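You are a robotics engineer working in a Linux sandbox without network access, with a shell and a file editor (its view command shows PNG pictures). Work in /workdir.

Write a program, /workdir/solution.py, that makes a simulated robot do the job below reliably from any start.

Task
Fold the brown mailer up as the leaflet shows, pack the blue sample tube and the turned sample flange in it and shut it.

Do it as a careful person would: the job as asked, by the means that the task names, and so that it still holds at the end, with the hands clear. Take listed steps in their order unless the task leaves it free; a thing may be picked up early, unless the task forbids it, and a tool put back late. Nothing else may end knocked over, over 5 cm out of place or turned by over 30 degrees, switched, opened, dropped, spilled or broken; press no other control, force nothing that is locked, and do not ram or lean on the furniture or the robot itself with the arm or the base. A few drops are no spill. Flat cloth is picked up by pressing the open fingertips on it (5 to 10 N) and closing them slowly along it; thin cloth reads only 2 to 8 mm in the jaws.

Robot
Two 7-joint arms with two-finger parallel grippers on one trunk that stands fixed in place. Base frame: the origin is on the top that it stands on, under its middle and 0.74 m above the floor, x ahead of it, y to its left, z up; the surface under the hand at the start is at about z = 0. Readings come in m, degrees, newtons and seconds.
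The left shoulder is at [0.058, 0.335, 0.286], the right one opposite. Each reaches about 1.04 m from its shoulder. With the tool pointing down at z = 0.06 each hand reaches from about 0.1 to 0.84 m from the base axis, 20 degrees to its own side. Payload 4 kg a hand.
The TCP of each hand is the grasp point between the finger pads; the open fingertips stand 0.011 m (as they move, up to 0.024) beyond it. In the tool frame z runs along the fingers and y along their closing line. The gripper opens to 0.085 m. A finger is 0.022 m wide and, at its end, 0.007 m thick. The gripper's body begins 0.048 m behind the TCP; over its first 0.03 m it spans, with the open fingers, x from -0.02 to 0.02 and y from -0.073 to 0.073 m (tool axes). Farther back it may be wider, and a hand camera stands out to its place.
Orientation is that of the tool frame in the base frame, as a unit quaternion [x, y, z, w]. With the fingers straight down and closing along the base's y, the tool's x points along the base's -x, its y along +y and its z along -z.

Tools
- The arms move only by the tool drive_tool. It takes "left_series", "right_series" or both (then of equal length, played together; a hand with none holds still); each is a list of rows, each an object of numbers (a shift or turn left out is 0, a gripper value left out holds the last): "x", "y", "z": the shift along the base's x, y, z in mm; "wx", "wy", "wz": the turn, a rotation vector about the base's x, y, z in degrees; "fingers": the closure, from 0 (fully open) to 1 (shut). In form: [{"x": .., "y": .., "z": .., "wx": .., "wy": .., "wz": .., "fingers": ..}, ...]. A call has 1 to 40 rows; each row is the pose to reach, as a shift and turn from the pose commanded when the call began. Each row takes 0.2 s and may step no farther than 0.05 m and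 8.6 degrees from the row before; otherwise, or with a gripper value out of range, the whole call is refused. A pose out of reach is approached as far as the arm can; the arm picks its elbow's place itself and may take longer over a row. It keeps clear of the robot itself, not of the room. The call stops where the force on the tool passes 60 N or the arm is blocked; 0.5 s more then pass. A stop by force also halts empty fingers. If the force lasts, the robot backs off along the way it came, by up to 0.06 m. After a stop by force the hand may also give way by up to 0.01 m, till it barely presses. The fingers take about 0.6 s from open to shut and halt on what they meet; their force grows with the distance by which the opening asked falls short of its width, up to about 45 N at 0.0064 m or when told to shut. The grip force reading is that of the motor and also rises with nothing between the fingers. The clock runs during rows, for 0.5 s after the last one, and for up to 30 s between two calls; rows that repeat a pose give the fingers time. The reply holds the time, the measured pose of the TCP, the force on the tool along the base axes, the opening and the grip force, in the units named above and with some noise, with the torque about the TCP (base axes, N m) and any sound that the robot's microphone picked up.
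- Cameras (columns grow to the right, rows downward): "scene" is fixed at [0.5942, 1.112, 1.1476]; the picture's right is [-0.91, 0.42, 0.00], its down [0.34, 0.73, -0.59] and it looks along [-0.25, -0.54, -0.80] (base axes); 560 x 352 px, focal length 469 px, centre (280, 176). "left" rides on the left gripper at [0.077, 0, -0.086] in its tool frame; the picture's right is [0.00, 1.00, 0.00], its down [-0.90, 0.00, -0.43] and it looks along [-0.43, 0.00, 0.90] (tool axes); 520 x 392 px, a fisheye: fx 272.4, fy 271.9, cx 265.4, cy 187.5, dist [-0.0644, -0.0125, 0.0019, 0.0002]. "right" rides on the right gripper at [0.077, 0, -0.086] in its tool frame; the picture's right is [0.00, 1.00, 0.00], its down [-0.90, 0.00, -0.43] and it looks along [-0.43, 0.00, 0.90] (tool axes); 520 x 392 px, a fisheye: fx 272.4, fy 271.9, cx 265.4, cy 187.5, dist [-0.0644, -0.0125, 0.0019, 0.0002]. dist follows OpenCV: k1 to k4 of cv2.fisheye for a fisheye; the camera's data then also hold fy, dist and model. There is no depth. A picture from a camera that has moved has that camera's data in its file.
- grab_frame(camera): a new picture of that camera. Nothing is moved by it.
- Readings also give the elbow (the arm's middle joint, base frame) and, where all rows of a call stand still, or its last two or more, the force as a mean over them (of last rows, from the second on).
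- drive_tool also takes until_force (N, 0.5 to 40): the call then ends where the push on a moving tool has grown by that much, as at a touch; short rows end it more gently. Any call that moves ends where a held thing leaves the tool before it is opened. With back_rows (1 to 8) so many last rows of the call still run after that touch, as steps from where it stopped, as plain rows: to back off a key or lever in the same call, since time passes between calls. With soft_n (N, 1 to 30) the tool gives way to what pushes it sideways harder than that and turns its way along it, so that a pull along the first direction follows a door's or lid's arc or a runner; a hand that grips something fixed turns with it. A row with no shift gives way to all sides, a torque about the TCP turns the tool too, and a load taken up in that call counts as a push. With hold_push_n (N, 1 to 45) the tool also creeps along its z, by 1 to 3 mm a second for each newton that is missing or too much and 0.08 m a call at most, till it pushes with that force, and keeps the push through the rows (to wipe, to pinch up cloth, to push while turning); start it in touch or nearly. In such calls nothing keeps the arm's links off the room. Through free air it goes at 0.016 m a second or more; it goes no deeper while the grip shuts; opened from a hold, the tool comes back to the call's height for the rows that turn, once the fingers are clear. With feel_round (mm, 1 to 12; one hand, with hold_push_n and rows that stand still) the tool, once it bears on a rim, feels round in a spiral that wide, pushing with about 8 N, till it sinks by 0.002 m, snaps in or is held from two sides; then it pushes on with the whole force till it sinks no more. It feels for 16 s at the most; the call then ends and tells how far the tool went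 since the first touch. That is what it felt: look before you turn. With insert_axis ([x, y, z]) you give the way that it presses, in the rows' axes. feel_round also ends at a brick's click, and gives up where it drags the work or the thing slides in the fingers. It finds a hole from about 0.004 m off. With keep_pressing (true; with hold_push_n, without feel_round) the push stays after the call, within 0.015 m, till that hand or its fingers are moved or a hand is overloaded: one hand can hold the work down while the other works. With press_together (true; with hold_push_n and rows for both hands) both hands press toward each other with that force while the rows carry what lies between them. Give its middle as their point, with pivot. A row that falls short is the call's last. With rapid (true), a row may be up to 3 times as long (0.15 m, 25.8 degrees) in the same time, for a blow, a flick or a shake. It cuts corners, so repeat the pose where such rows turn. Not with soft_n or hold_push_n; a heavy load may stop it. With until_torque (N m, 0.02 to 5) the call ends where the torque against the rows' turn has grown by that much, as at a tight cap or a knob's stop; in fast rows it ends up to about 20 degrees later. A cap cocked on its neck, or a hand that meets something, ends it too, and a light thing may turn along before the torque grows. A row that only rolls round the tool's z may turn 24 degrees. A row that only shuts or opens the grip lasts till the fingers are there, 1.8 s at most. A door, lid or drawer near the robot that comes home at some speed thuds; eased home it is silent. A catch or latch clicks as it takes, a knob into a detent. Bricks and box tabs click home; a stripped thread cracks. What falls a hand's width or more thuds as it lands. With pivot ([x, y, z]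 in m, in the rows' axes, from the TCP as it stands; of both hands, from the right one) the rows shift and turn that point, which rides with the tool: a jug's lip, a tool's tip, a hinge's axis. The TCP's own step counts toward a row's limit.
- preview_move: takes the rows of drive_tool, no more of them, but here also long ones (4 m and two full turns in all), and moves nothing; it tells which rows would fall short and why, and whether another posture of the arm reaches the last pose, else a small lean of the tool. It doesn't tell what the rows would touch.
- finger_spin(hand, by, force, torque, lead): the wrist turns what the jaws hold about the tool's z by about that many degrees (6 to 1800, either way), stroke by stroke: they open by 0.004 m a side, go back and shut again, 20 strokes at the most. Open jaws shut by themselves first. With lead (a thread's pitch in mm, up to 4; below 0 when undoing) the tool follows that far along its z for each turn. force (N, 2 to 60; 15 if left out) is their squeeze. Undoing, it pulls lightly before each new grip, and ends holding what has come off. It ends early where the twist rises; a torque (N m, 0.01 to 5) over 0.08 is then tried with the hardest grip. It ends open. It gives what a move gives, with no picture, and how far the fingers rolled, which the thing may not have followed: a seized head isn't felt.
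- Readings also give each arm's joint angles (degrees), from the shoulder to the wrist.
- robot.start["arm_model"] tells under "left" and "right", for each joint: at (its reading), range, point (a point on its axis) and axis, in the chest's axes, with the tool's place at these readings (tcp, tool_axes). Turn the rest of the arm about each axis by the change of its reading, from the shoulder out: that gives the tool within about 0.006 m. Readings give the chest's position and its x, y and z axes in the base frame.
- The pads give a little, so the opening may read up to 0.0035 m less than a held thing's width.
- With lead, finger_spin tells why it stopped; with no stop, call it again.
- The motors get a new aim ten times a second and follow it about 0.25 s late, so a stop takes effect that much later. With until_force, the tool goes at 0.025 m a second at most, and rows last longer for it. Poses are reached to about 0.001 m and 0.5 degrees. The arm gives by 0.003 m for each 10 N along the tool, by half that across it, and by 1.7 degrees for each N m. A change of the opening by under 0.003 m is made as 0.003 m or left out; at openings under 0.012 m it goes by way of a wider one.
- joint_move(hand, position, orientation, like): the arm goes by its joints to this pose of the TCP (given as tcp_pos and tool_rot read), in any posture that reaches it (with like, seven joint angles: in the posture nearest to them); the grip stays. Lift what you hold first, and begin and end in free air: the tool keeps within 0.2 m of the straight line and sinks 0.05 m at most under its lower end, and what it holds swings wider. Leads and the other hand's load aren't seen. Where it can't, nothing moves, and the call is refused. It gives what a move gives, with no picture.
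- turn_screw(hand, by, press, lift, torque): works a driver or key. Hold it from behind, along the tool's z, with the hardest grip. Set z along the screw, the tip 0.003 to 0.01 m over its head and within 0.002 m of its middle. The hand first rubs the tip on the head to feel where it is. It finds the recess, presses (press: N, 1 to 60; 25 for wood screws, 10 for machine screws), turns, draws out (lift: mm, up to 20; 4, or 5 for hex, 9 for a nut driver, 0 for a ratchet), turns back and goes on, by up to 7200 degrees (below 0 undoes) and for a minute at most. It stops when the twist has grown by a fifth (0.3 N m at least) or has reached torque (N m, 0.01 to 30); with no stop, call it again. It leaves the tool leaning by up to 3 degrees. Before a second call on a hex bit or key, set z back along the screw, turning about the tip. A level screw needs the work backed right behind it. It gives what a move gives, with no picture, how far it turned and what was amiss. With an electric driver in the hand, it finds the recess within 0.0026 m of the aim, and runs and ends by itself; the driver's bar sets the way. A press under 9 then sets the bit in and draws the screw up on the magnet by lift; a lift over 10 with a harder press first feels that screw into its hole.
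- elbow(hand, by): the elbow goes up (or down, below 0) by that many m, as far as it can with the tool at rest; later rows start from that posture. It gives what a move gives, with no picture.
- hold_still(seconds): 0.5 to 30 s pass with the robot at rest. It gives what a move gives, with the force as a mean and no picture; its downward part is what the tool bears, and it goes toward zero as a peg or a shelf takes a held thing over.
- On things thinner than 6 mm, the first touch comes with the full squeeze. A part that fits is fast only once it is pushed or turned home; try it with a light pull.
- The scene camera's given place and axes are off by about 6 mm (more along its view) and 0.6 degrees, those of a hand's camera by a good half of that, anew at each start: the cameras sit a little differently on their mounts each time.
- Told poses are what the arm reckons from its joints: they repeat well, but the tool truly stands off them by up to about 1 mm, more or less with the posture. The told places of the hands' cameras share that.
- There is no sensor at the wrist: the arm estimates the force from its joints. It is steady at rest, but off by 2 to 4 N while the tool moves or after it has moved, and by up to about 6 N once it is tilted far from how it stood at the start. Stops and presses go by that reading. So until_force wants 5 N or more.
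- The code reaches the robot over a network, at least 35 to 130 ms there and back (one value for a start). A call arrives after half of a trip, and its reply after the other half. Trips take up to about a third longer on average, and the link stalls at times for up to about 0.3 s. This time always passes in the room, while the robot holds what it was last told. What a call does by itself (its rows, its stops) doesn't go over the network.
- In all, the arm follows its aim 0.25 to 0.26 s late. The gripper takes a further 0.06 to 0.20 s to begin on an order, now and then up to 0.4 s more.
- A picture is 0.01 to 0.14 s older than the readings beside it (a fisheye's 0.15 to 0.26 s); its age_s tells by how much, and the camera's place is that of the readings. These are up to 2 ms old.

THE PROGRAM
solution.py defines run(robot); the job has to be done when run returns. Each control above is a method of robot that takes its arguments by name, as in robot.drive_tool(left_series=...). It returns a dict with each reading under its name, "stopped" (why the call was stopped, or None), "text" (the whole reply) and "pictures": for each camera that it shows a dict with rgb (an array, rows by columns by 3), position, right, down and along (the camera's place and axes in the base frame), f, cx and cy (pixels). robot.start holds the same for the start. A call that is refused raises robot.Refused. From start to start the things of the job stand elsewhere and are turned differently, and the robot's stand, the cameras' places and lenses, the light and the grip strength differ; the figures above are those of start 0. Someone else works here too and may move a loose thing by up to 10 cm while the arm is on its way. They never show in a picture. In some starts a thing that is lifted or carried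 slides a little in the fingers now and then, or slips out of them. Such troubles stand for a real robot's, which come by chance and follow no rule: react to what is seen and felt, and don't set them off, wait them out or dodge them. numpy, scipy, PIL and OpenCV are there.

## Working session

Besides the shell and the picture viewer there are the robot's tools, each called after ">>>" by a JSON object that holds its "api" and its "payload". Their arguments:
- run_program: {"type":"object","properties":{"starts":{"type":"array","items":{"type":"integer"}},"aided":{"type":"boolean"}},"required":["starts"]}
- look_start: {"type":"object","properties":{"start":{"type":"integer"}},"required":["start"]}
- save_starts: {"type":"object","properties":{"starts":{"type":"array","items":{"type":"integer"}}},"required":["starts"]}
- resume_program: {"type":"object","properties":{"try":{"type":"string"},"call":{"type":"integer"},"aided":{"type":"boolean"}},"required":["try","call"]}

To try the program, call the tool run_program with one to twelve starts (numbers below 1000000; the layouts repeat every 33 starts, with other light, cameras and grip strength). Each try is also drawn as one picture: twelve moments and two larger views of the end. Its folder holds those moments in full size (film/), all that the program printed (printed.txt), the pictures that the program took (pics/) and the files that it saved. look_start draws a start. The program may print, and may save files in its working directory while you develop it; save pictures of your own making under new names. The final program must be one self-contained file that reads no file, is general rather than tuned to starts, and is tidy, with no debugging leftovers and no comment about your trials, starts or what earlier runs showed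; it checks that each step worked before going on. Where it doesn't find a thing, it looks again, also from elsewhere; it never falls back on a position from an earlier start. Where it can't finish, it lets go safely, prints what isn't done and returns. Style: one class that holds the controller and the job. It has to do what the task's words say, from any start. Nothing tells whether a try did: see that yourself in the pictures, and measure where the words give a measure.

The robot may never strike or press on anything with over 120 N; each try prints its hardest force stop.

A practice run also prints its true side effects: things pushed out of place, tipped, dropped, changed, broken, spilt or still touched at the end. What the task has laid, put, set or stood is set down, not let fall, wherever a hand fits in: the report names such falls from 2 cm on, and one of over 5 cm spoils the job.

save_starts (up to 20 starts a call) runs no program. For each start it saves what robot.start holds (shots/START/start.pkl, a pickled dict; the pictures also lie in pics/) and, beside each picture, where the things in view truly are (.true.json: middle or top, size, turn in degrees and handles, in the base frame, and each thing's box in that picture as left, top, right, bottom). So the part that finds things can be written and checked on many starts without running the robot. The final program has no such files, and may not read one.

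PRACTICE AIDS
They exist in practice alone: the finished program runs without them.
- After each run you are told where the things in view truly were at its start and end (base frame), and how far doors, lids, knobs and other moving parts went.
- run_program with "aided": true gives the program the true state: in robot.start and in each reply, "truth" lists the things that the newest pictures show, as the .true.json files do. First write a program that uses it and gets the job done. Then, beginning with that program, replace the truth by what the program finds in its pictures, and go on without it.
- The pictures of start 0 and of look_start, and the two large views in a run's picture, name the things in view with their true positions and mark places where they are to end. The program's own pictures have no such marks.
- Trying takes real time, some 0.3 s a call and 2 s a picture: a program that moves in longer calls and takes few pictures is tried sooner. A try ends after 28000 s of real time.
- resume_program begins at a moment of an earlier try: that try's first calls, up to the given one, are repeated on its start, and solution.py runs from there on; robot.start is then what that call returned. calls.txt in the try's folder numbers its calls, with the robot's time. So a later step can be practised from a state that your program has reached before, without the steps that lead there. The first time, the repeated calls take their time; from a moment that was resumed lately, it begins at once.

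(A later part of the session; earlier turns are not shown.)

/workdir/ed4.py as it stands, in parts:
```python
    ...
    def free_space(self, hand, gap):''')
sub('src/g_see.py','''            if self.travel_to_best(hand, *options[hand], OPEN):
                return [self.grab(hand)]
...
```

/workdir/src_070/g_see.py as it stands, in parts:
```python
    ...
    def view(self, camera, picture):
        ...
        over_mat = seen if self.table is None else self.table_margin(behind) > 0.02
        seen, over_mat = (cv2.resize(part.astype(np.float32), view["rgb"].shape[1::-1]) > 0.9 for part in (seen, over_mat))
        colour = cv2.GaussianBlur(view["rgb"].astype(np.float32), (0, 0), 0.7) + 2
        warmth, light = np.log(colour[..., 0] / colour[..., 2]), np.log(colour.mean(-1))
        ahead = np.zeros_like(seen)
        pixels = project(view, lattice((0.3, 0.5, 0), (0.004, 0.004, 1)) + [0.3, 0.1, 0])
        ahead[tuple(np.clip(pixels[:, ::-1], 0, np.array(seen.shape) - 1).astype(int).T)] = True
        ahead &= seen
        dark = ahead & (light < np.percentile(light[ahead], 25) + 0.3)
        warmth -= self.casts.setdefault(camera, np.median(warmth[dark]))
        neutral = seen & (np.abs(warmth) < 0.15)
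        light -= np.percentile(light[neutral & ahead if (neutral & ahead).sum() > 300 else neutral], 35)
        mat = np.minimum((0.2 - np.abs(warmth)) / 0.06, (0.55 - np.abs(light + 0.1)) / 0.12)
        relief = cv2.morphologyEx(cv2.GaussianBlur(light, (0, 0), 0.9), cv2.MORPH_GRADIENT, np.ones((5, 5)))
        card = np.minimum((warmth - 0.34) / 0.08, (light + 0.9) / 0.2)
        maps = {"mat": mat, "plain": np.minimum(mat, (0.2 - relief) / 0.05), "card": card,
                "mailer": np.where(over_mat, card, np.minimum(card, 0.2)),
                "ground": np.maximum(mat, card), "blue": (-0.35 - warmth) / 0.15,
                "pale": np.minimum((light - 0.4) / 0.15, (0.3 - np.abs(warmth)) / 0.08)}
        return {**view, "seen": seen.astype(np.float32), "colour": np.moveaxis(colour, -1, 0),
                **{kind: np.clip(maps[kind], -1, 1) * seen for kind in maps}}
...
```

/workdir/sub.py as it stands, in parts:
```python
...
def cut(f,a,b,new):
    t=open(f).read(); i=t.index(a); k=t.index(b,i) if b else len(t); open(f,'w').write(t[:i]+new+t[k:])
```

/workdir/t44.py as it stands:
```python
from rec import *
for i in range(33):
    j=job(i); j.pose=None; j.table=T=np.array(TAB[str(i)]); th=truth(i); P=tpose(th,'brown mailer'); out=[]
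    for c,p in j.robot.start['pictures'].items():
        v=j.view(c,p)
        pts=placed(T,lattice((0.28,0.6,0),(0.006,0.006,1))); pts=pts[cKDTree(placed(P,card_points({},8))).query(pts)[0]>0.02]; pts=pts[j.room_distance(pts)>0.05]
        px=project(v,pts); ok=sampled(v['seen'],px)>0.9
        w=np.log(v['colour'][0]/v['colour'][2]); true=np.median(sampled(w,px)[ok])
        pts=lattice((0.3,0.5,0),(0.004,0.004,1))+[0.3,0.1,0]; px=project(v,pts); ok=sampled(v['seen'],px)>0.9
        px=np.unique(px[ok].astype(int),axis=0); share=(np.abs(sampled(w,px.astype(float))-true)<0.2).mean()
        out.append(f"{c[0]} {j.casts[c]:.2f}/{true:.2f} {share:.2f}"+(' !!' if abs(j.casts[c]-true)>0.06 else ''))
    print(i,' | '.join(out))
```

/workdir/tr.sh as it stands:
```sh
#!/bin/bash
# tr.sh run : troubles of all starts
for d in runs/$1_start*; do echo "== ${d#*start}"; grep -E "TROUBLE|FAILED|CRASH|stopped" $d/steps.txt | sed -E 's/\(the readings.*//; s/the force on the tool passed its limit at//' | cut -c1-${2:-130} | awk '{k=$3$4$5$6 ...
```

```bash
cd /workdir; export OMP_NUM_THREADS=1; cat > e76.py <<'E'
from sub import *
cut('src/g_see.py','        dark = ahead & (light <','        mat = np.minimum((0.2','''        if camera not in self.casts:
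            grey = ahead & (np.abs(warmth) < 0.3)
            self.casts[camera] = np.median(warmth[grey & (light < np.percentile(light[grey], 25) + 0.3)])
        warmth -= self.casts[camera]
        neutral = seen & (np.abs(warmth) < 0.15)
        light -= np.percentile(light[next(part for part in (neutral & ahead, neutral, np.ones_like(seen))
                                          if part.sum() > 300)], 35)
''')
E
python e76.py; python build.py dev.py xr.py xw.py; python t44.py | grep -c '!!'; (timeout 400 python sim.py 8 0.1 2>&1 | tail -1 | cut -c1-200) & (timeout 400 python sim.py 30 0.1 2>&1 | tail -1 | cut -c1-200); wait; cp -r src src_075
```

```text
0
RESULT 8 t1464 cpu90 rss 362 [] {} ['24,1,0', '-33,29,0']
RESULT 30 t1620 cpu98 rss 381 [] {} ['25,-1,0', '-30,-25,0']
```

>>> {"api": "run_program", "payload": {"starts": [107,113,114,115,118,119,120,121], "aided": true}}

```text
start 107: the program ran to its end; ended at 1468 s after 852 calls; force stops 0; side effects: none; picture: runs/075_start107/film.png
truly, at the start (base frame, m): brown mailer middle [0.347, 0.41, 0.002], turned -96.0 degrees; blue sample tube middle [0.554, 0.623, 0.01], turned 1.0 degrees; brown mailer inside top [0.351, 0.41, 0.003], turned -96.0 degrees; turned sample flange middle [0.236, 0.106, 0.009], turned -175.0 degrees; leaflet middle [0.522, 0.038, 0.133], turned -146.0 degrees; brown mailer back wall middle [0.437, 0.401, 0.002], turned to -0.0 degrees (shut 90.0, open 0.0); brown mailer left back ear middle [0.449, 0.526, 0.002], turned to 0.0 degrees (shut 90.0, open 0.0); brown mailer lid middle [0.526, 0.391, 0.002], turned to -0.0 degrees (shut 90.0, open 0.0); brown mailer left lid wing middle [0.538, 0.506, 0.002], turned to 0.0 degrees (shut 90.0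, open 0.0); brown mailer left outer wall middle [0.361, 0.545, 0.002], turned to -0.0 degrees (shut 90.0, open 0.0); brown mailer left wall top middle [0.365, 0.579, 0.002], turned to 0.0 degrees (shut 90.0, open 0.0); brown mailer right back ear middle [0.422, 0.275, 0.002], turned to 0.0 degrees (shut 90.0, open 0.0); brown mailer front wall middle [0.257, 0.42, 0.002], turned to 0.0 degrees (shut 90.0, open 0.0); brown mailer left inner wall middle [0.369, 0.613, 0.002], turned to 0.0 degrees (shut 90.0, open 0.0); brown mailer right lid wing middle [0.514, 0.277, 0.002], turned to 0.0 degrees (shut 90.0, open 0.0); brown mailer tuck flap middle [0.61, 0.382, 0.002], turned to -0.0 degrees (shut 90.0, open 0.0)
truly, at the end (base frame, m): brown mailer lid middle [0.4, 0.362, 0.062], turned to 91.2 degrees (shut 90.0, open 0.0); brown mailer back wall middle [0.356, 0.399, 0.033], turned to 91.1 degrees (shut 90.0, open 0.0); brown mailer right wall top middle [0.465, 0.438, 0.065], turned to 89.7 degrees (shut 90.0, open 0.0); brown mailer right lid wing middle [0.46, 0.433, 0.039], turned to 89.0 degrees (shut 90.0, open 0.0); brown mailer left wall top middle [0.336, 0.285, 0.065], turned to 89.3 degrees (shut 90.0, open 0.0); brown mailer right inner wall middle [0.463, 0.435, 0.034], turned to 89.6 degrees (shut 90.0, open 0.0); brown mailer right outer wall middle [0.467, 0.441, 0.033], turned to 89.6 degrees (shut 90.0, open 0.0); brown mailer left lid wing middle [0.341, 0.291, 0.039], turned to 89.0 degrees (shut 90.0, open 0.0); brown mailer front wall middle [0.446, 0.323, 0.033], turned to 89.3 degrees (shut 90.0, open 0.0); brown mailer left inner wall middle [0.339, 0.288, 0.034], turned to 90.0 degrees (shut 90.0, open 0.0); brown mailer left outer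 wall middle [0.334, 0.282, 0.033], turned to 89.6 degrees (shut 90.0, open 0.0); leaflet middle [0.522, 0.038, 0.133], turned -146.0 degrees
truly, parts that move: brown mailer back wall turns from 90 (shut) to 0 (open) degrees: -0 at the start, -0.1 to 149.8 on the way, 91.1 at the end; brown mailer left back ear turns from 90 (shut) to 0 (open) degrees: 0 at the start, -39.8 to 141.7 on the way, 89.5 at the end; brown mailer lid turns from 90 (shut) to 0 (open) degrees: -0 at the start, -62.6 to 91.2 on the way, 91.2 at the end; brown mailer left lid wing turns from 90 (shut) to 0 (open) degrees: 0 at the start, 0 to 144.4 on the way, 89 at the end; brown mailer left outer wall turns from 90 (shut) to 0 (open) degrees: -0 at the start, -0 to 90.6 on the way, 89.6 at the end; brown mailer left wall top turns from 90 (shut) to 0 (open) degrees: 0 at the start, 0 to 97.7 on the way, 89.3 at the end; brown mailer right back ear turns from 90 (shut) to 0 (open) degrees: 0 at the start, -39.8 to 139 on the way, 89.5 at the end; brown mailer front wall turns from 90 (shut) to 0 (open) degrees: 0 at the start, 0 to 149.3 on the way, 89.3 at the end
The handle is not folded yet.

start 113: the program ran to its end; ended at 4219 s after 2243 calls; force stops 0; side effects: none; picture: runs/075_start113/film.png
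truly, at the start (base frame, m): brown mailer middle [0.259, 0.385, 0.002], turned -174.0 degrees; blue sample tube middle [0.43, 0.641, 0.01], turned 15.0 degrees; brown mailer inside top [0.26, 0.381, 0.003], turned -174.0 degrees; turned sample flange middle [0.168, 0.065, 0.009], turned 116.0 degrees; leaflet middle [0.554, 0.056, 0.133], turned -145.0 degrees; brown mailer left front ear middle [0.376, 0.486, 0.002], turned to -0.0 degrees (shut 90.0, open 0.0); brown mailer left wall top middle [0.428, 0.402, 0.002], turned to 0.0 degrees (shut 90.0, open 0.0); brown mailer left outer wall middle [0.394, 0.399, 0.002], turned to -0.0 degrees (shut 90.0, open 0.0); brown mailer left inner wall middle [0.462, 0.406, 0.002], turned to 0.0 degrees (shut 90.0, open 0.0); brown mailer tuck flap middle [0.287, 0.121, 0.002], turned to -0.0 degrees (shut 90.0, open 0.0); brown mailer front wall middle [0.25, 0.475, 0.002], turned to 0.0 degrees (shut 90.0, open 0.0); brown mailer left back ear middle [0.394, 0.309, 0.002], turned to 0.0 degrees (shut 90.0, open 0.0); brown mailer left lid wing middle [0.393, 0.217, 0.002], turned to 0.0 degrees (shut 90.0, open 0.0); brown mailer lid middle [0.278, 0.206, 0.002], turned to -0.0 degrees (shut 90.0, open 0.0); brown mailer back wall middle [0.269, 0.295, 0.002], turned to -0.0 degrees (shut 90.0, open 0.0); brown mailer right lid wing middle [0.163, 0.194, 0.002], turned to 0.0 degrees (shut 90.0, open 0.0)
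truly, at the end (base frame, m): brown mailer middle [0.38, 0.392, 0.002], turned 61.0 degrees; blue sample tube middle [0.396, 0.417, 0.013], turned -85.0 degrees; turned sample flange middle [0.348, 0.382, 0.012], turned 125.0 degrees; brown mailer tuck flap middle [0.396, 0.383, 0.166], turned to 68.6 degrees (shut 90.0, open 0.0); brown mailer left lid wing middle [0.322, 0.317, 0.107], turned to 84.8 degrees (shut 90.0, open 0.0); brown mailer left wall top middle [0.331, 0.305, 0.065], turned to 86.8 degrees (shut 90.0, open 0.0); brown mailer lid middle [0.35, 0.409, 0.116], turned to 25.2 degrees (shut 90.0, open 0.0); brown mailer left outer wall middle [0.329, 0.302, 0.033], turned to 89.6 degrees (shut 90.0, open 0.0); brown mailer front wall middle [0.431, 0.363, 0.033], turned to 89.4 degrees (shut 90.0, open 0.0); brown mailer right lid wing middle [0.415, 0.48, 0.107], turned to 85.7 degrees (shut 90.0, open 0.0); brown mailer back wall middle [0.329, 0.421, 0.033], turned to 90.2 degrees (shut 90.0, open 0.0); brown mailer right wall top middle [0.429, 0.48, 0.065], turned to 90.6 degrees (shut 90.0, open 0.0); leaflet middle [0.554, 0.056, 0.133], turned -145.0 degrees; brown mailer right front ear middle [0.458, 0.463, 0.032], turned to 89.5 degrees (shut 90.0, open 0.0); brown mailer right inner wall middle [0.427, 0.476, 0.033], turned to 88.7 degrees (shut 90.0, open 0.0); brown mailer right outer wall middle [0.431, 0.482, 0.033], turned to 89.6 degrees (shut 90.0, open 0.0)
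truly, parts that move: brown mailer left front ear turns from 90 (shut) to 0 (open) degrees: -0 at the start, -52.2 to 147.4 on the way, 89.5 at the end; brown mailer left wall top turns from 90 (shut) to 0 (open) degrees: 0 at the start, 0 to 97.2 on the way, 86.8 at the end; brown mailer left outer wall turns from 90 (shut) to 0 (open) degrees: -0 at the start, -0.1 to 90.6 on the way, 89.6 at the end; brown mailer left inner wall turns from 90 (shut) to 0 (open) degrees: 0 at the start, 0 to 110 on the way, 92.5 at the end; brown mailer tuck flap turns from 90 (shut) to 0 (open) degrees: -0 at the start, -33 to 125.3 on the way, 68.6 at the end; brown mailer front wall turns from 90 (shut) to 0 (open) degrees: 0 at the start, 0 to 153.1 on the way, 89.4 at the end; brown mailer left back ear turns from 90 (shut) to 0 (open) degrees: 0 at the start, -43.5 to 145.4 on the way, 89.5 at the end; brown mailer left lid wing turns from 90 (shut) to 0 (open) degrees: 0 at the start, 0 to 143.9 on the way, 84.8 at the end
The front wall is not folded yet.
The lid is not folded yet.
The lid is not folded yet.
The lid is not folded yet.
The lid is not folded yet.
The lid is not folded yet.
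The lid is not folded yet.
The lid is not folded yet.

start 114: the program ran to its end; ended at 1481 s after 839 calls; force stops 0; side effects: none; picture: runs/075_start114/film.png
truly, at the start (base frame, m): brown mailer middle [0.154, -0.062, 0.002], turned -91.0 degrees; blue sample tube middle [0.173, 0.248, 0.01], turned 159.0 degrees; brown mailer inside top [0.158, -0.062, 0.003], turned -91.0 degrees; turned sample flange middle [0.246, -0.332, 0.009], turned -52.0 degrees; brown mailer left lid wing middle [0.336, 0.05, 0.002], turned to 0.0 degrees (shut 90.0, open 0.0); brown mailer lid middle [0.333, -0.065, 0.002], turned to -0.0 degrees (shut 90.0, open 0.0); brown mailer tuck flap middle [0.418, -0.067, 0.002], turned to -0.0 degrees (shut 90.0, open 0.0); brown mailer left back ear middle [0.245, 0.062, 0.002], turned to 0.0 degrees (shut 90.0, open 0.0); brown mailer back wall middle [0.244, -0.064, 0.002], turned to -0.0 degrees (shut 90.0, open 0.0); leaflet middle [0.544, -0.27, 0.133], turned -95.0 degrees; brown mailer right lid wing middle [0.332, -0.181, 0.002], turned to 0.0 degrees (shut 90.0, open 0.0); brown mailer left outer wall middle [0.156, 0.073, 0.002], turned to -0.0 degrees (shut 90.0, open 0.0); brown mailer right back ear middle [0.241, -0.19, 0.002], turned to 0.0 degrees (shut 90.0, open 0.0); brown mailer left wall top middle [0.157, 0.108, 0.002], turned to 0.0 degrees (shut 90.0, open 0.0); brown mailer left inner wall middle [0.158, 0.142, 0.002], turned to 0.0 degrees (shut 90.0, open 0.0); brown mailer right outer wall middle [0.151, -0.197, 0.002], turned to -0.0 degrees (shut 90.0, open 0.0)
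truly, at the end (base frame, m): brown mailer middle [0.417, 0.251, 0.002], turned 117.0 degrees; brown mailer right wall top middle [0.371, 0.34, 0.065], turned to 90.6 degrees (shut 90.0, open 0.0); brown mailer left wall top middle [0.463, 0.162, 0.064], turned to 93.1 degrees (shut 90.0, open 0.0); brown mailer lid middle [0.417, 0.25, 0.062], turned to 91.1 degrees (shut 90.0, open 0.0); brown mailer right lid wing middle [0.374, 0.332, 0.039], turned to 89.0 degrees (shut 90.0, open 0.0); brown mailer right inner wall middle [0.373, 0.336, 0.033], turned to 88.8 degrees (shut 90.0, open 0.0); brown mailer right outer wall middle [0.37, 0.343, 0.033], turned to 89.6 degrees (shut 90.0, open 0.0); brown mailer right front ear middle [0.401, 0.355, 0.032], turned to 89.5 degrees (shut 90.0, open 0.0); brown mailer left lid wing middle [0.459, 0.168, 0.039], turned to 89.0 degrees (shut 90.0, open 0.0); brown mailer left inner wall middle [0.462, 0.165, 0.033], turned to 86.3 degrees (shut 90.0, open 0.0); brown mailer left outer wall middle [0.465, 0.159, 0.033], turned to 89.6 degrees (shut 90.0, open 0.0); brown mailer back wall middle [0.366, 0.224, 0.033], turned to 91.1 degrees (shut 90.0, open 0.0); brown mailer tuck flap middle [0.467, 0.277, 0.032], turned to 88.5 degrees (shut 90.0, open 0.0); brown mailer front wall middle [0.47, 0.278, 0.033], turned to 89.2 degrees (shut 90.0, open 0.0); tape measure middle [0.54, 0.41, 0.033], turned -120.0 degrees
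truly, parts that move: brown mailer left lid wing turns from 90 (shut) to 0 (open) degrees: 0 at the start, 0 to 142.3 on the way, 89 at the end; brown mailer lid turns from 90 (shut) to 0 (open) degrees: -0 at the start, -62.5 to 91.2 on the way, 91.1 at the end; brown mailer tuck flap turns from 90 (shut) to 0 (open) degrees: -0 at the start, -31.3 to 138.1 on the way, 88.5 at the end; brown mailer left back ear turns from 90 (shut) to 0 (open) degrees: 0 at the start, -31.5 to 141.9 on the way, 89.5 at the end; brown mailer back wall turns from 90 (shut) to 0 (open) degrees: -0 at the start, -0.1 to 147.9 on the way, 91.1 at the end; brown mailer right lid wing turns from 90 (shut) to 0 (open) degrees: 0 at the start, 0 to 147.6 on the way, 89 at the end; brown mailer left outer wall turns from 90 (shut) to 0 (open) degrees: -0 at the start, -0.1 to 90.6 on the way, 89.6 at the end; brown mailer right back ear turns from 90 (shut) to 0 (open) degrees: 0 at the start, -31.5 to 144.5 on the way, 89.5 at the end

start 115: the program ran to its end; ended at 1705 s after 934 calls; force stops 0; side effects: none; picture: runs/075_start115/film.png
truly, at the start (base frame, m): brown mailer middle [0.212, 0.0, 0.002], turned 137.0 degrees; blue sample tube middle [0.254, 0.343, 0.01], turned -98.0 degrees; brown mailer inside top [0.209, -0.003, 0.003], turned 137.0 degrees; turned sample flange middle [0.299, -0.265, 0.009], turned 57.0 degrees; leaflet middle [0.524, -0.037, 0.133], turned -87.0 degrees; brown mailer left inner wall middle [0.361, -0.139, 0.002], turned to 0.0 degrees (shut 90.0, open 0.0); brown mailer left wall top middle [0.336, -0.116, 0.002], turned to 0.0 degrees (shut 90.0, open 0.0); brown mailer left front ear middle [0.365, -0.021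, 0.002], turned to -0.0 degrees (shut 90.0, open 0.0); brown mailer left outer wall middle [0.311, -0.092, 0.002], turned to -0.0 degrees (shut 90.0, open 0.0); brown mailer front wall middle [0.273, 0.066, 0.002], turned to 0.0 degrees (shut 90.0, open 0.0); brown mailer right front ear middle [0.18, 0.151, 0.002], turned to -0.0 degrees (shut 90.0, open 0.0); brown mailer left back ear middle [0.244, -0.151, 0.002], turned to 0.0 degrees (shut 90.0, open 0.0); tape measure middle [0.54, 0.51, 0.033], turned -120.0 degrees; brown mailer left lid wing middle [0.174, -0.21, 0.002], turned to 0.0 degrees (shut 90.0, open 0.0); brown mailer right outer wall middle [0.113, 0.092, 0.002], turned to -0.0 degrees (shut 90.0, open 0.0); brown mailer back wall middle [0.15, -0.066, 0.002], turned to -0.0 degrees (shut 90.0, open 0.0)
truly, at the end (base frame, m): brown mailer lid middle [0.268, -0.138, 0.063], turned to 90.8 degrees (shut 90.0, open 0.0); brown mailer left wall top middle [0.321, -0.053, 0.065], turned to 89.4 degrees (shut 90.0, open 0.0); brown mailer front wall middle [0.217, -0.106, 0.033], turned to 89.2 degrees (shut 90.0, open 0.0); brown mailer tuck flap middle [0.22, -0.108, 0.033], turned to 88.8 degrees (shut 90.0, open 0.0); brown mailer left inner wall middle [0.319, -0.056, 0.034], turned to 89.9 degrees (shut 90.0, open 0.0); brown mailer left outer wall middle [0.322, -0.05, 0.033], turned to 89.6 degrees (shut 90.0, open 0.0); brown mailer right wall top middle [0.214, -0.223, 0.065], turned to 89.2 degrees (shut 90.0, open 0.0); brown mailer back wall middle [0.317, -0.169, 0.033], turned to 91.1 degrees (shut 90.0, open 0.0); brown mailer right lid wing middle [0.219, -0.217, 0.039], turned to 89.0 degrees (shut 90.0, open 0.0); brown mailer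 right inner wall middle [0.216, -0.22, 0.034], turned to 90.1 degrees (shut 90.0, open 0.0); brown mailer right outer wall middle [0.212, -0.226, 0.033], turned to 89.6 degrees (shut 90.0, open 0.0); leaflet middle [0.524, -0.037, 0.133], turned -87.0 degrees
truly, parts that move: brown mailer left inner wall turns from 90 (shut) to 0 (open) degrees: 0 at the start, 0 to 109.9 on the way, 89.9 at the end; brown mailer left wall top turns from 90 (shut) to 0 (open) degrees: 0 at the start, 0 to 98 on the way, 89.4 at the end; brown mailer left front ear turns from 90 (shut) to 0 (open) degrees: -0 at the start, -28.8 to 145.5 on the way, 89.5 at the end; brown mailer left outer wall turns from 90 (shut) to 0 (open) degrees: -0 at the start, -0 to 90.5 on the way, 89.6 at the end; brown mailer front wall turns from 90 (shut) to 0 (open) degrees: 0 at the start, 0 to 147.3 on the way, 89.2 at the end; brown mailer right front ear turns from 90 (shut) to 0 (open) degrees: -0 at the start, -28.8 to 146.1 on the way, 89.5 at the end; brown mailer left back ear turns from 90 (shut) to 0 (open) degrees: 0 at the start, -33.9 to 142.6 on the way, 89.5 at the end; brown mailer left lid wing turns from 90 (shut) to 0 (open) degrees: 0 at the start, -1.7 to 144 on the way, 89 at the end

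start 118: the program ran to its end; ended at 894 s after 474 calls; force stops 0; side effects: none; picture: runs/075_start118/film.png
truly, at the start (base frame, m): brown mailer middle [0.243, 0.317, 0.002], turned -130.0 degrees; blue sample tube middle [0.437, 0.608, 0.01], turned 55.0 degrees; brown mailer inside top [0.246, 0.314, 0.003], turned -130.0 degrees; turned sample flange middle [0.105, 0.044, 0.009], turned -120.0 degrees; leaflet middle [0.421, -0.088, 0.133], turned -133.0 degrees; brown mailer left inner wall middle [0.375, 0.473, 0.002], turned to 0.0 degrees (shut 90.0, open 0.0); brown mailer right lid wing middle [0.305, 0.112, 0.002], turned to 0.0 degrees (shut 90.0, open 0.0); brown mailer tuck flap middle [0.444, 0.146, 0.002], turned to -0.0 degrees (shut 90.0, open 0.0); brown mailer left wall top middle [0.352, 0.446, 0.002], turned to 0.0 degrees (shut 90.0, open 0.0); brown mailer lid middle [0.379, 0.201, 0.002], turned to -0.0 degrees (shut 90.0, open 0.0); brown mailer left outer wall middle [0.33, 0.42, 0.002], turned to -0.0 degrees (shut 90.0, open 0.0); brown mailer right back ear middle [0.229, 0.163, 0.002], turned to 0.0 degrees (shut 90.0, open 0.0); brown mailer left front ear middle [0.256, 0.471, 0.002], turned to -0.0 degrees (shut 90.0, open 0.0); brown mailer left back ear middle [0.392, 0.355, 0.002], turned to 0.0 degrees (shut 90.0, open 0.0); brown mailer back wall middle [0.312, 0.258, 0.002], turned to -0.0 degrees (shut 90.0, open 0.0); brown mailer left lid wing middle [0.455, 0.288, 0.002], turned to 0.0 degrees (shut 90.0, open 0.0)
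truly, at the end (base frame, m): brown mailer middle [0.206, 0.318, 0.002], turned -91.0 degrees; blue sample tube middle [0.652, 0.647, 0.01], turned 0.0 degrees; brown mailer inside top [0.21, 0.318, 0.003], turned -91.0 degrees; turned sample flange middle [0.105, 0.044, 0.009], turned -120.0 degrees; brown mailer left lid wing middle [0.329, 0.431, 0.103], turned to 1.2 degrees (shut 90.0, open 0.0); brown mailer tuck flap middle [0.386, 0.315, 0.163], turned to 0.6 degrees (shut 90.0, open 0.0); brown mailer lid middle [0.326, 0.316, 0.102], turned to -25.8 degrees (shut 90.0, open 0.0); brown mailer right lid wing middle [0.324, 0.201, 0.103], turned to 0.3 degrees (shut 90.0, open 0.0); brown mailer left back ear middle [0.252, 0.42, 0.039], turned to 84.7 degrees (shut 90.0, open 0.0); brown mailer left inner wall middle [0.21, 0.487, 0.077], turned to 11.1 degrees (shut 90.0, open 0.0); brown mailer left wall top middle [0.209, 0.471, 0.047], turned to 10.0 degrees (shut 90.0, open 0.0); brown mailer back wall middle [0.276, 0.317, 0.032], turned to 71.1 degrees (shut 90.0, open 0.0); brown mailer left outer wall middle [0.209, 0.445, 0.023], turned to 42.2 degrees (shut 90.0, open 0.0); brown mailer left front ear middle [0.174, 0.422, 0.033], turned to 84.6 degrees (shut 90.0, open 0.0); brown mailer right back ear middle [0.248, 0.215, 0.039], turned to 84.2 degrees (shut 90.0, open 0.0); leaflet middle [0.421, -0.088, 0.133], turned -133.0 degrees
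truly, parts that move: brown mailer left inner wall turns from 90 (shut) to 0 (open) degrees: 0 at the start, 0 to 29.5 on the way, 11.1 at the end; brown mailer right lid wing turns from 90 (shut) to 0 (open) degrees: 0 at the start, 0 to 0.4 on the way, 0.3 at the end; brown mailer tuck flap turns from 90 (shut) to 0 (open) degrees: -0 at the start, -32.7 to 63.1 on the way, 0.6 at the end; brown mailer left wall top turns from 90 (shut) to 0 (open) degrees: 0 at the start, -0.1 to 26.9 on the way, 10 at the end; brown mailer lid turns from 90 (shut) to 0 (open) degrees: -0 at the start, -49.1 to 7.7 on the way, -25.8 at the end; brown mailer left outer wall turns from 90 (shut) to 0 (open) degrees: -0 at the start, -0 to 82.5 on the way, 42.2 at the end; brown mailer right back ear turns from 90 (shut) to 0 (open) degrees: 0 at the start, -28.2 to 143.5 on the way, 84.2 at the end; brown mailer left front ear turns from 90 (shut) to 0 (open) degrees: -0 at the start, -42.5 to 144.6 on the way, 84.6 at the end

start 119: the program ran to its end; ended at 1462 s after 865 calls; force stops 0; side effects: none; picture: runs/075_start119/film.png
truly, at the start (base frame, m): brown mailer middle [0.242, -0.069, 0.002], turned -166.0 degrees; blue sample tube middle [0.227, 0.212, 0.01], turned -104.0 degrees; brown mailer inside top [0.243, -0.073, 0.003], turned -166.0 degrees; turned sample flange middle [0.01, -0.205, 0.009], turned 124.0 degrees; leaflet middle [0.579, -0.061, 0.133], turned -87.0 degrees; brown mailer left lid wing middle [0.398, -0.215, 0.002], turned to 0.0 degrees (shut 90.0, open 0.0); brown mailer tuck flap middle [0.307, -0.326, 0.002], turned to -0.0 degrees (shut 90.0, open 0.0); brown mailer left inner wall middle [0.439, -0.019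, 0.002], turned to 0.0 degrees (shut 90.0, open 0.0); brown mailer lid middle [0.286, -0.243, 0.002], turned to -0.0 degrees (shut 90.0, open 0.0); brown mailer left wall top middle [0.406, -0.027, 0.002], turned to 0.0 degrees (shut 90.0, open 0.0); brown mailer left outer wall middle [0.372, -0.036, 0.002], turned to -0.0 degrees (shut 90.0, open 0.0); brown mailer left front ear middle [0.342, 0.048, 0.002], turned to -0.0 degrees (shut 90.0, open 0.0); brown mailer left back ear middle [0.386, -0.124, 0.002], turned to 0.0 degrees (shut 90.0, open 0.0); brown mailer back wall middle [0.264, -0.157, 0.002], turned to -0.0 degrees (shut 90.0, open 0.0); brown mailer right lid wing middle [0.174, -0.272, 0.002], turned to 0.0 degrees (shut 90.0, open 0.0)
truly, at the end (base frame, m): brown mailer right wall top middle [0.295, -0.206, 0.065], turned to 88.6 degrees (shut 90.0, open 0.0); brown mailer right lid wing middle [0.297, -0.199, 0.039], turned to 89.1 degrees (shut 90.0, open 0.0); brown mailer lid middle [0.314, -0.108, 0.062], turned to 91.2 degrees (shut 90.0, open 0.0); brown mailer right inner wall middle [0.296, -0.202, 0.034], turned to 90.7 degrees (shut 90.0, open 0.0); brown mailer right outer wall middle [0.295, -0.209, 0.033], turned to 89.6 degrees (shut 90.0, open 0.0); brown mailer back wall middle [0.371, -0.119, 0.033], turned to 91.1 degrees (shut 90.0, open 0.0); brown mailer tuck flap middle [0.259, -0.097, 0.032], turned to 88.4 degrees (shut 90.0, open 0.0); brown mailer front wall middle [0.256, -0.097, 0.033], turned to 89.3 degrees (shut 90.0, open 0.0); brown mailer left wall top middle [0.333, -0.009, 0.065], turned to 86.3 degrees (shut 90.0, open 0.0); brown mailer left lid wing middle [0.332, -0.017, 0.039], turned to 89.1 degrees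 (shut 90.0, open 0.0); brown mailer left inner wall middle [0.332, -0.013, 0.034], turned to 93.0 degrees (shut 90.0, open 0.0); brown mailer left outer wall middle [0.334, -0.006, 0.033], turned to 89.6 degrees (shut 90.0, open 0.0); leaflet middle [0.579, -0.061, 0.133], turned -87.0 degrees
truly, parts that move: brown mailer left lid wing turns from 90 (shut) to 0 (open) degrees: 0 at the start, 0 to 143.9 on the way, 89.1 at the end; brown mailer tuck flap turns from 90 (shut) to 0 (open) degrees: -0 at the start, -32.4 to 122.6 on the way, 88.4 at the end; brown mailer left inner wall turns from 90 (shut) to 0 (open) degrees: 0 at the start, 0 to 109.7 on the way, 93 at the end; brown mailer lid turns from 90 (shut) to 0 (open) degrees: -0 at the start, -63.4 to 91.2 on the way, 91.2 at the end; brown mailer left wall top turns from 90 (shut) to 0 (open) degrees: 0 at the start, 0 to 96.2 on the way, 86.3 at the end; brown mailer left outer wall turns from 90 (shut) to 0 (open) degrees: -0 at the start, -0 to 90.6 on the way, 89.6 at the end; brown mailer left front ear turns from 90 (shut) to 0 (open) degrees: -0 at the start, -40.2 to 142.5 on the way, 89.5 at the end; brown mailer left back ear turns from 90 (shut) to 0 (open) degrees: 0 at the start, -30.9 to 142.8 on the way, 89.5 at the end

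start 120: the program ran to its end; ended at 1593 s after 913 calls; force stops 0; side effects: none; picture: runs/075_start120/film.png
truly, at the start (base frame, m): brown mailer middle [0.197, 0.151, 0.002], turned 9.0 degrees; blue sample tube middle [0.065, 0.621, 0.01], turned -81.0 degrees; brown mailer inside top [0.196, 0.155, 0.003], turned 9.0 degrees; turned sample flange middle [0.189, -0.031, 0.009], turned 51.0 degrees; brown mailer right front ear middle [0.336, 0.084, 0.002], turned to -0.0 degrees (shut 90.0, open 0.0); brown mailer front wall middle [0.212, 0.062, 0.002], turned to 0.0 degrees (shut 90.0, open 0.0); brown mailer right wall top middle [0.365, 0.179, 0.002], turned to 0.0 degrees (shut 90.0, open 0.0); brown mailer right outer wall middle [0.33, 0.173, 0.002], turned to -0.0 degrees (shut 90.0, open 0.0); brown mailer right inner wall middle [0.398, 0.184, 0.002], turned to 0.0 degrees (shut 90.0, open 0.0); leaflet middle [0.569, 0.25, 0.133], turned -90.0 degrees; brown mailer right lid wing middle [0.282, 0.348, 0.002], turned to 0.0 degrees (shut 90.0, open 0.0); brown mailer right back ear middle [0.307, 0.26, 0.002], turned to 0.0 degrees (shut 90.0, open 0.0); brown mailer left front ear middle [0.087, 0.043, 0.002], turned to -0.0 degrees (shut 90.0, open 0.0); tape measure middle [0.539, 0.81, 0.033], turned -120.0 degrees; brown mailer back wall middle [0.182, 0.241, 0.002], turned to -0.0 degrees (shut 90.0, open 0.0); brown mailer tuck flap middle [0.154, 0.412, 0.002], turned to -0.0 degrees (shut 90.0, open 0.0)
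truly, at the end (base frame, m): brown mailer lid middle [0.322, 0.081, 0.062], turned to 91.2 degrees (shut 90.0, open 0.0); brown mailer left wall top middle [0.299, 0.179, 0.065], turned to 88.6 degrees (shut 90.0, open 0.0); brown mailer back wall middle [0.379, 0.094, 0.033], turned to 91.1 degrees (shut 90.0, open 0.0); brown mailer left lid wing middle [0.301, 0.171, 0.039], turned to 89.1 degrees (shut 90.0, open 0.0); brown mailer left inner wall middle [0.3, 0.175, 0.034], turned to 90.7 degrees (shut 90.0, open 0.0); brown mailer left outer wall middle [0.298, 0.182, 0.033], turned to 89.6 degrees (shut 90.0, open 0.0); brown mailer front wall middle [0.264, 0.067, 0.033], turned to 89.2 degrees (shut 90.0, open 0.0); brown mailer tuck flap middle [0.267, 0.068, 0.032], turned to 88.4 degrees (shut 90.0, open 0.0); brown mailer right wall top middle [0.345, -0.017, 0.065], turned to 89.1 degrees (shut 90.0, open 0.0); brown mailer right inner wall middle [0.344, -0.013, 0.034], turned to 90.2 degrees (shut 90.0, open 0.0); brown mailer right outer wall middle [0.345, -0.02, 0.033], turned to 89.6 degrees (shut 90.0, open 0.0); leaflet middle [0.569, 0.25, 0.133], turned -90.0 degrees
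truly, parts that move: brown mailer right front ear turns from 90 (shut) to 0 (open) degrees: -0 at the start, -33.2 to 144.2 on the way, 89.5 at the end; brown mailer front wall turns from 90 (shut) to 0 (open) degrees: 0 at the start, 0 to 148.2 on the way, 89.2 at the end; brown mailer right wall top turns from 90 (shut) to 0 (open) degrees: 0 at the start, 0 to 99.3 on the way, 89.1 at the end; brown mailer right outer wall turns from 90 (shut) to 0 (open) degrees: -0 at the start, -0.1 to 90.4 on the way, 89.6 at the end; brown mailer right inner wall turns from 90 (shut) to 0 (open) degrees: 0 at the start, 0 to 107.4 on the way, 90.2 at the end; brown mailer right lid wing turns from 90 (shut) to 0 (open) degrees: 0 at the start, 0 to 142.4 on the way, 89 at the end; brown mailer right back ear turns from 90 (shut) to 0 (open) degrees: 0 at the start, -37.1 to 141.3 on the way, 89.5 at the end; brown mailer left front ear turns from 90 (shut) to 0 (open) degrees: -0 at the start, -33.2 to 144.9 on the way, 89.5 at the end
The lid is not folded yet.

start 121: the program ran to its end; ended at 3781 s after 1932 calls; force stops 1, the hardest at 60 N; side effects: none; picture: runs/075_start121/film.png
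truly, at the start (base frame, m): brown mailer middle [0.282, 0.312, 0.002], turned 72.0 degrees; blue sample tube middle [0.408, 0.609, 0.01], turned -42.0 degrees; brown mailer inside top [0.278, 0.313, 0.003], turned 72.0 degrees; turned sample flange middle [0.054, 0.116, 0.009], turned 97.0 degrees; leaflet middle [0.471, 0.03, 0.133], turned -128.0 degrees; brown mailer left front ear middle [0.328, 0.164, 0.002], turned to -0.0 degrees (shut 90.0, open 0.0); brown mailer left inner wall middle [0.219, 0.117, 0.002], turned to 0.0 degrees (shut 90.0, open 0.0); brown mailer left wall top middle [0.23, 0.15, 0.002], turned to 0.0 degrees (shut 90.0, open 0.0); brown mailer left outer wall middle [0.241, 0.183, 0.002], turned to -0.0 degrees (shut 90.0, open 0.0); brown mailer front wall middle [0.368, 0.284, 0.002], turned to 0.0 degrees (shut 90.0, open 0.0); brown mailer right inner wall middle [0.345, 0.506, 0.002], turned to 0.0 degrees (shut 90.0, open 0.0); brown mailer right wall top middle [0.334, 0.473, 0.002], turned to 0.0 degrees (shut 90.0, open 0.0); brown mailer right outer wall middle [0.324, 0.44, 0.002], turned to -0.0 degrees (shut 90.0, open 0.0); brown mailer right front ear middle [0.406, 0.404, 0.002], turned to -0.0 degrees (shut 90.0, open 0.0); brown mailer left back ear middle [0.158, 0.219, 0.002], turned to 0.0 degrees (shut 90.0, open 0.0); brown mailer right back ear middle [0.236, 0.459, 0.002], turned to 0.0 degrees (shut 90.0, open 0.0)
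truly, at the end (base frame, m): brown mailer lid middle [0.411, 0.361, 0.062], turned to 91.1 degrees (shut 90.0, open 0.0); brown mailer right wall top middle [0.475, 0.438, 0.065], turned to 90.4 degrees (shut 90.0, open 0.0); brown mailer right lid wing middle [0.47, 0.432, 0.039], turned to 89.0 degrees (shut 90.0, open 0.0); brown mailer right inner wall middle [0.473, 0.435, 0.033], turned to 88.9 degrees (shut 90.0, open 0.0); brown mailer right outer wall middle [0.477, 0.44, 0.033], turned to 89.6 degrees (shut 90.0, open 0.0); brown mailer back wall middle [0.366, 0.398, 0.033], turned to 91.1 degrees (shut 90.0, open 0.0); brown mailer tuck flap middle [0.454, 0.325, 0.032], turned to 88.5 degrees (shut 90.0, open 0.0); brown mailer front wall middle [0.456, 0.323, 0.033], turned to 89.2 degrees (shut 90.0, open 0.0); brown mailer left wall top middle [0.347, 0.284, 0.065], turned to 87.7 degrees (shut 90.0, open 0.0); brown mailer left lid wing middle [0.351, 0.29, 0.039], turned to 89.1 degrees (shut 90.0, open 0.0); brown mailer left inner wall middle [0.349, 0.287, 0.034], turned to 91.7 degrees (shut 90.0, open 0.0); brown mailer left outer wall middle [0.345, 0.281, 0.033], turned to 89.6 degrees (shut 90.0, open 0.0); leaflet middle [0.471, 0.03, 0.133], turned -128.0 degrees
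truly, parts that move: brown mailer left front ear turns from 90 (shut) to 0 (open) degrees: -0 at the start, -39.4 to 144 on the way, 89.5 at the end; brown mailer left inner wall turns from 90 (shut) to 0 (open) degrees: 0 at the start, -0.1 to 108.1 on the way, 91.7 at the end; brown mailer left wall top turns from 90 (shut) to 0 (open) degrees: 0 at the start, -0.1 to 97.6 on the way, 87.7 at the end; brown mailer left outer wall turns from 90 (shut) to 0 (open) degrees: -0 at the start, -0 to 90.9 on the way, 89.6 at the end; brown mailer front wall turns from 90 (shut) to 0 (open) degrees: 0 at the start, 0 to 149.7 on the way, 89.2 at the end; brown mailer right inner wall turns from 90 (shut) to 0 (open) degrees: 0 at the start, 0 to 110.6 on the way, 88.9 at the end; brown mailer right wall top turns from 90 (shut) to 0 (open) degrees: 0 at the start, -0.1 to 99.1 on the way, 90.4 at the end; brown mailer right outer wall turns from 90 (shut) to 0 (open) degrees: -0 at the start, -0 to 90.5 on the way, 89.6 at the end
The inner wall- is not folded yet.
The wing+ is not folded yet.
The wing+ is not folded yet.
The tuck flap is not folded yet.
The tuck flap is not folded yet.
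The tuck flap is not folded yet.
The tuck flap is not folded yet.
```

```bash
cd /workdir; bash tr.sh 075 | cut -c1-220 | head -80
```

```text
== 107
== 113
827 t1469 TROUBLE the left arm met something stopped (left hand): the held thing left the tool; the commanded pose is now the meas
839 t1491 TROUBLE no free way for the left hand None
849 t1508 TROUBLE the mailer is not where it was None
857 t1524 TROUBLE no free way for the left hand None
1070 t1921 TROUBLE the mailer cannot be brought to where its lid can be folded None
1080 t1938 TROUBLE no free way for the left hand None
1292 t2349 TROUBLE the mailer cannot be brought to where its lid can be folded None
1302 t2371 TROUBLE no free way for the left hand None
1521 t2794 TROUBLE the mailer cannot be brought to where its lid can be folded None
1531 t2815 TROUBLE no free way for the left hand None
1754 t3245 TROUBLE the mailer cannot be brought to where its lid can be folded None
1765 t3263 TROUBLE no free way for the left hand None
1994 t3731 TROUBLE the mailer cannot be brought to where its lid can be folded None
2006 t3751 TROUBLE no free way for the left hand None
2231 t4204 TROUBLE the mailer cannot be brought to where its lid can be folded None
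2241 t4217 FAILED the lid does not stay folded [0.380 0.392 0.002 61.0 t0] f=89 b=90 lid=25 tuck=69 fe-=90 fe+=90 be-=90 be+=90 o-
== 114
764 t1358 TROUBLE the flange is not in the fingers None
== 115
482 t906 TROUBLE the right hand met something on its way None
493 t924 TROUBLE the flange is not in the fingers None
714 t1323 TROUBLE the mailer is not where it was None
== 118
439 t817 TROUBLE no free way for the left hand None
473 t888 FAILED the mailer cannot be made out [0.206 0.318 0.002 -91.0 t0] f=87 b=71 lid=-26 fe-=85 fe+=84 be-=85 be+=84 o-=42 t-=
== 119
755 t1304 TROUBLE the right hand met something on its way None
792 t1355 TROUBLE the flange is not where it was None
== 120
== 121
74 t140    !! stopped in row 3 (left hand):  60 N 
74 t140 TROUBLE the blank is stuck stopped in row 3 (left hand):  60 N 
475 t831 TROUBLE no free way for the left hand None
786 t1367 TROUBLE the left hand cannot get out of the way None
1017 t1852 TROUBLE the mailer cannot be brought to where its tuck flap can be folded None
1027 t1869 TROUBLE the left hand cannot get out of the way None
1259 t2381 TROUBLE the mailer cannot be brought to where its tuck flap can be folded None
1270 t2400 TROUBLE the left hand cannot get out of the way None
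1497 t2910 TROUBLE the mailer cannot be brought to where its tuck flap can be folded None
1507 t2926 TROUBLE the left hand cannot get out of the way None
1735 t3424 TROUBLE the mailer cannot be brought to where its tuck flap can be folded None
1746 t3442 TROUBLE the left hand cannot get out of the way None
```

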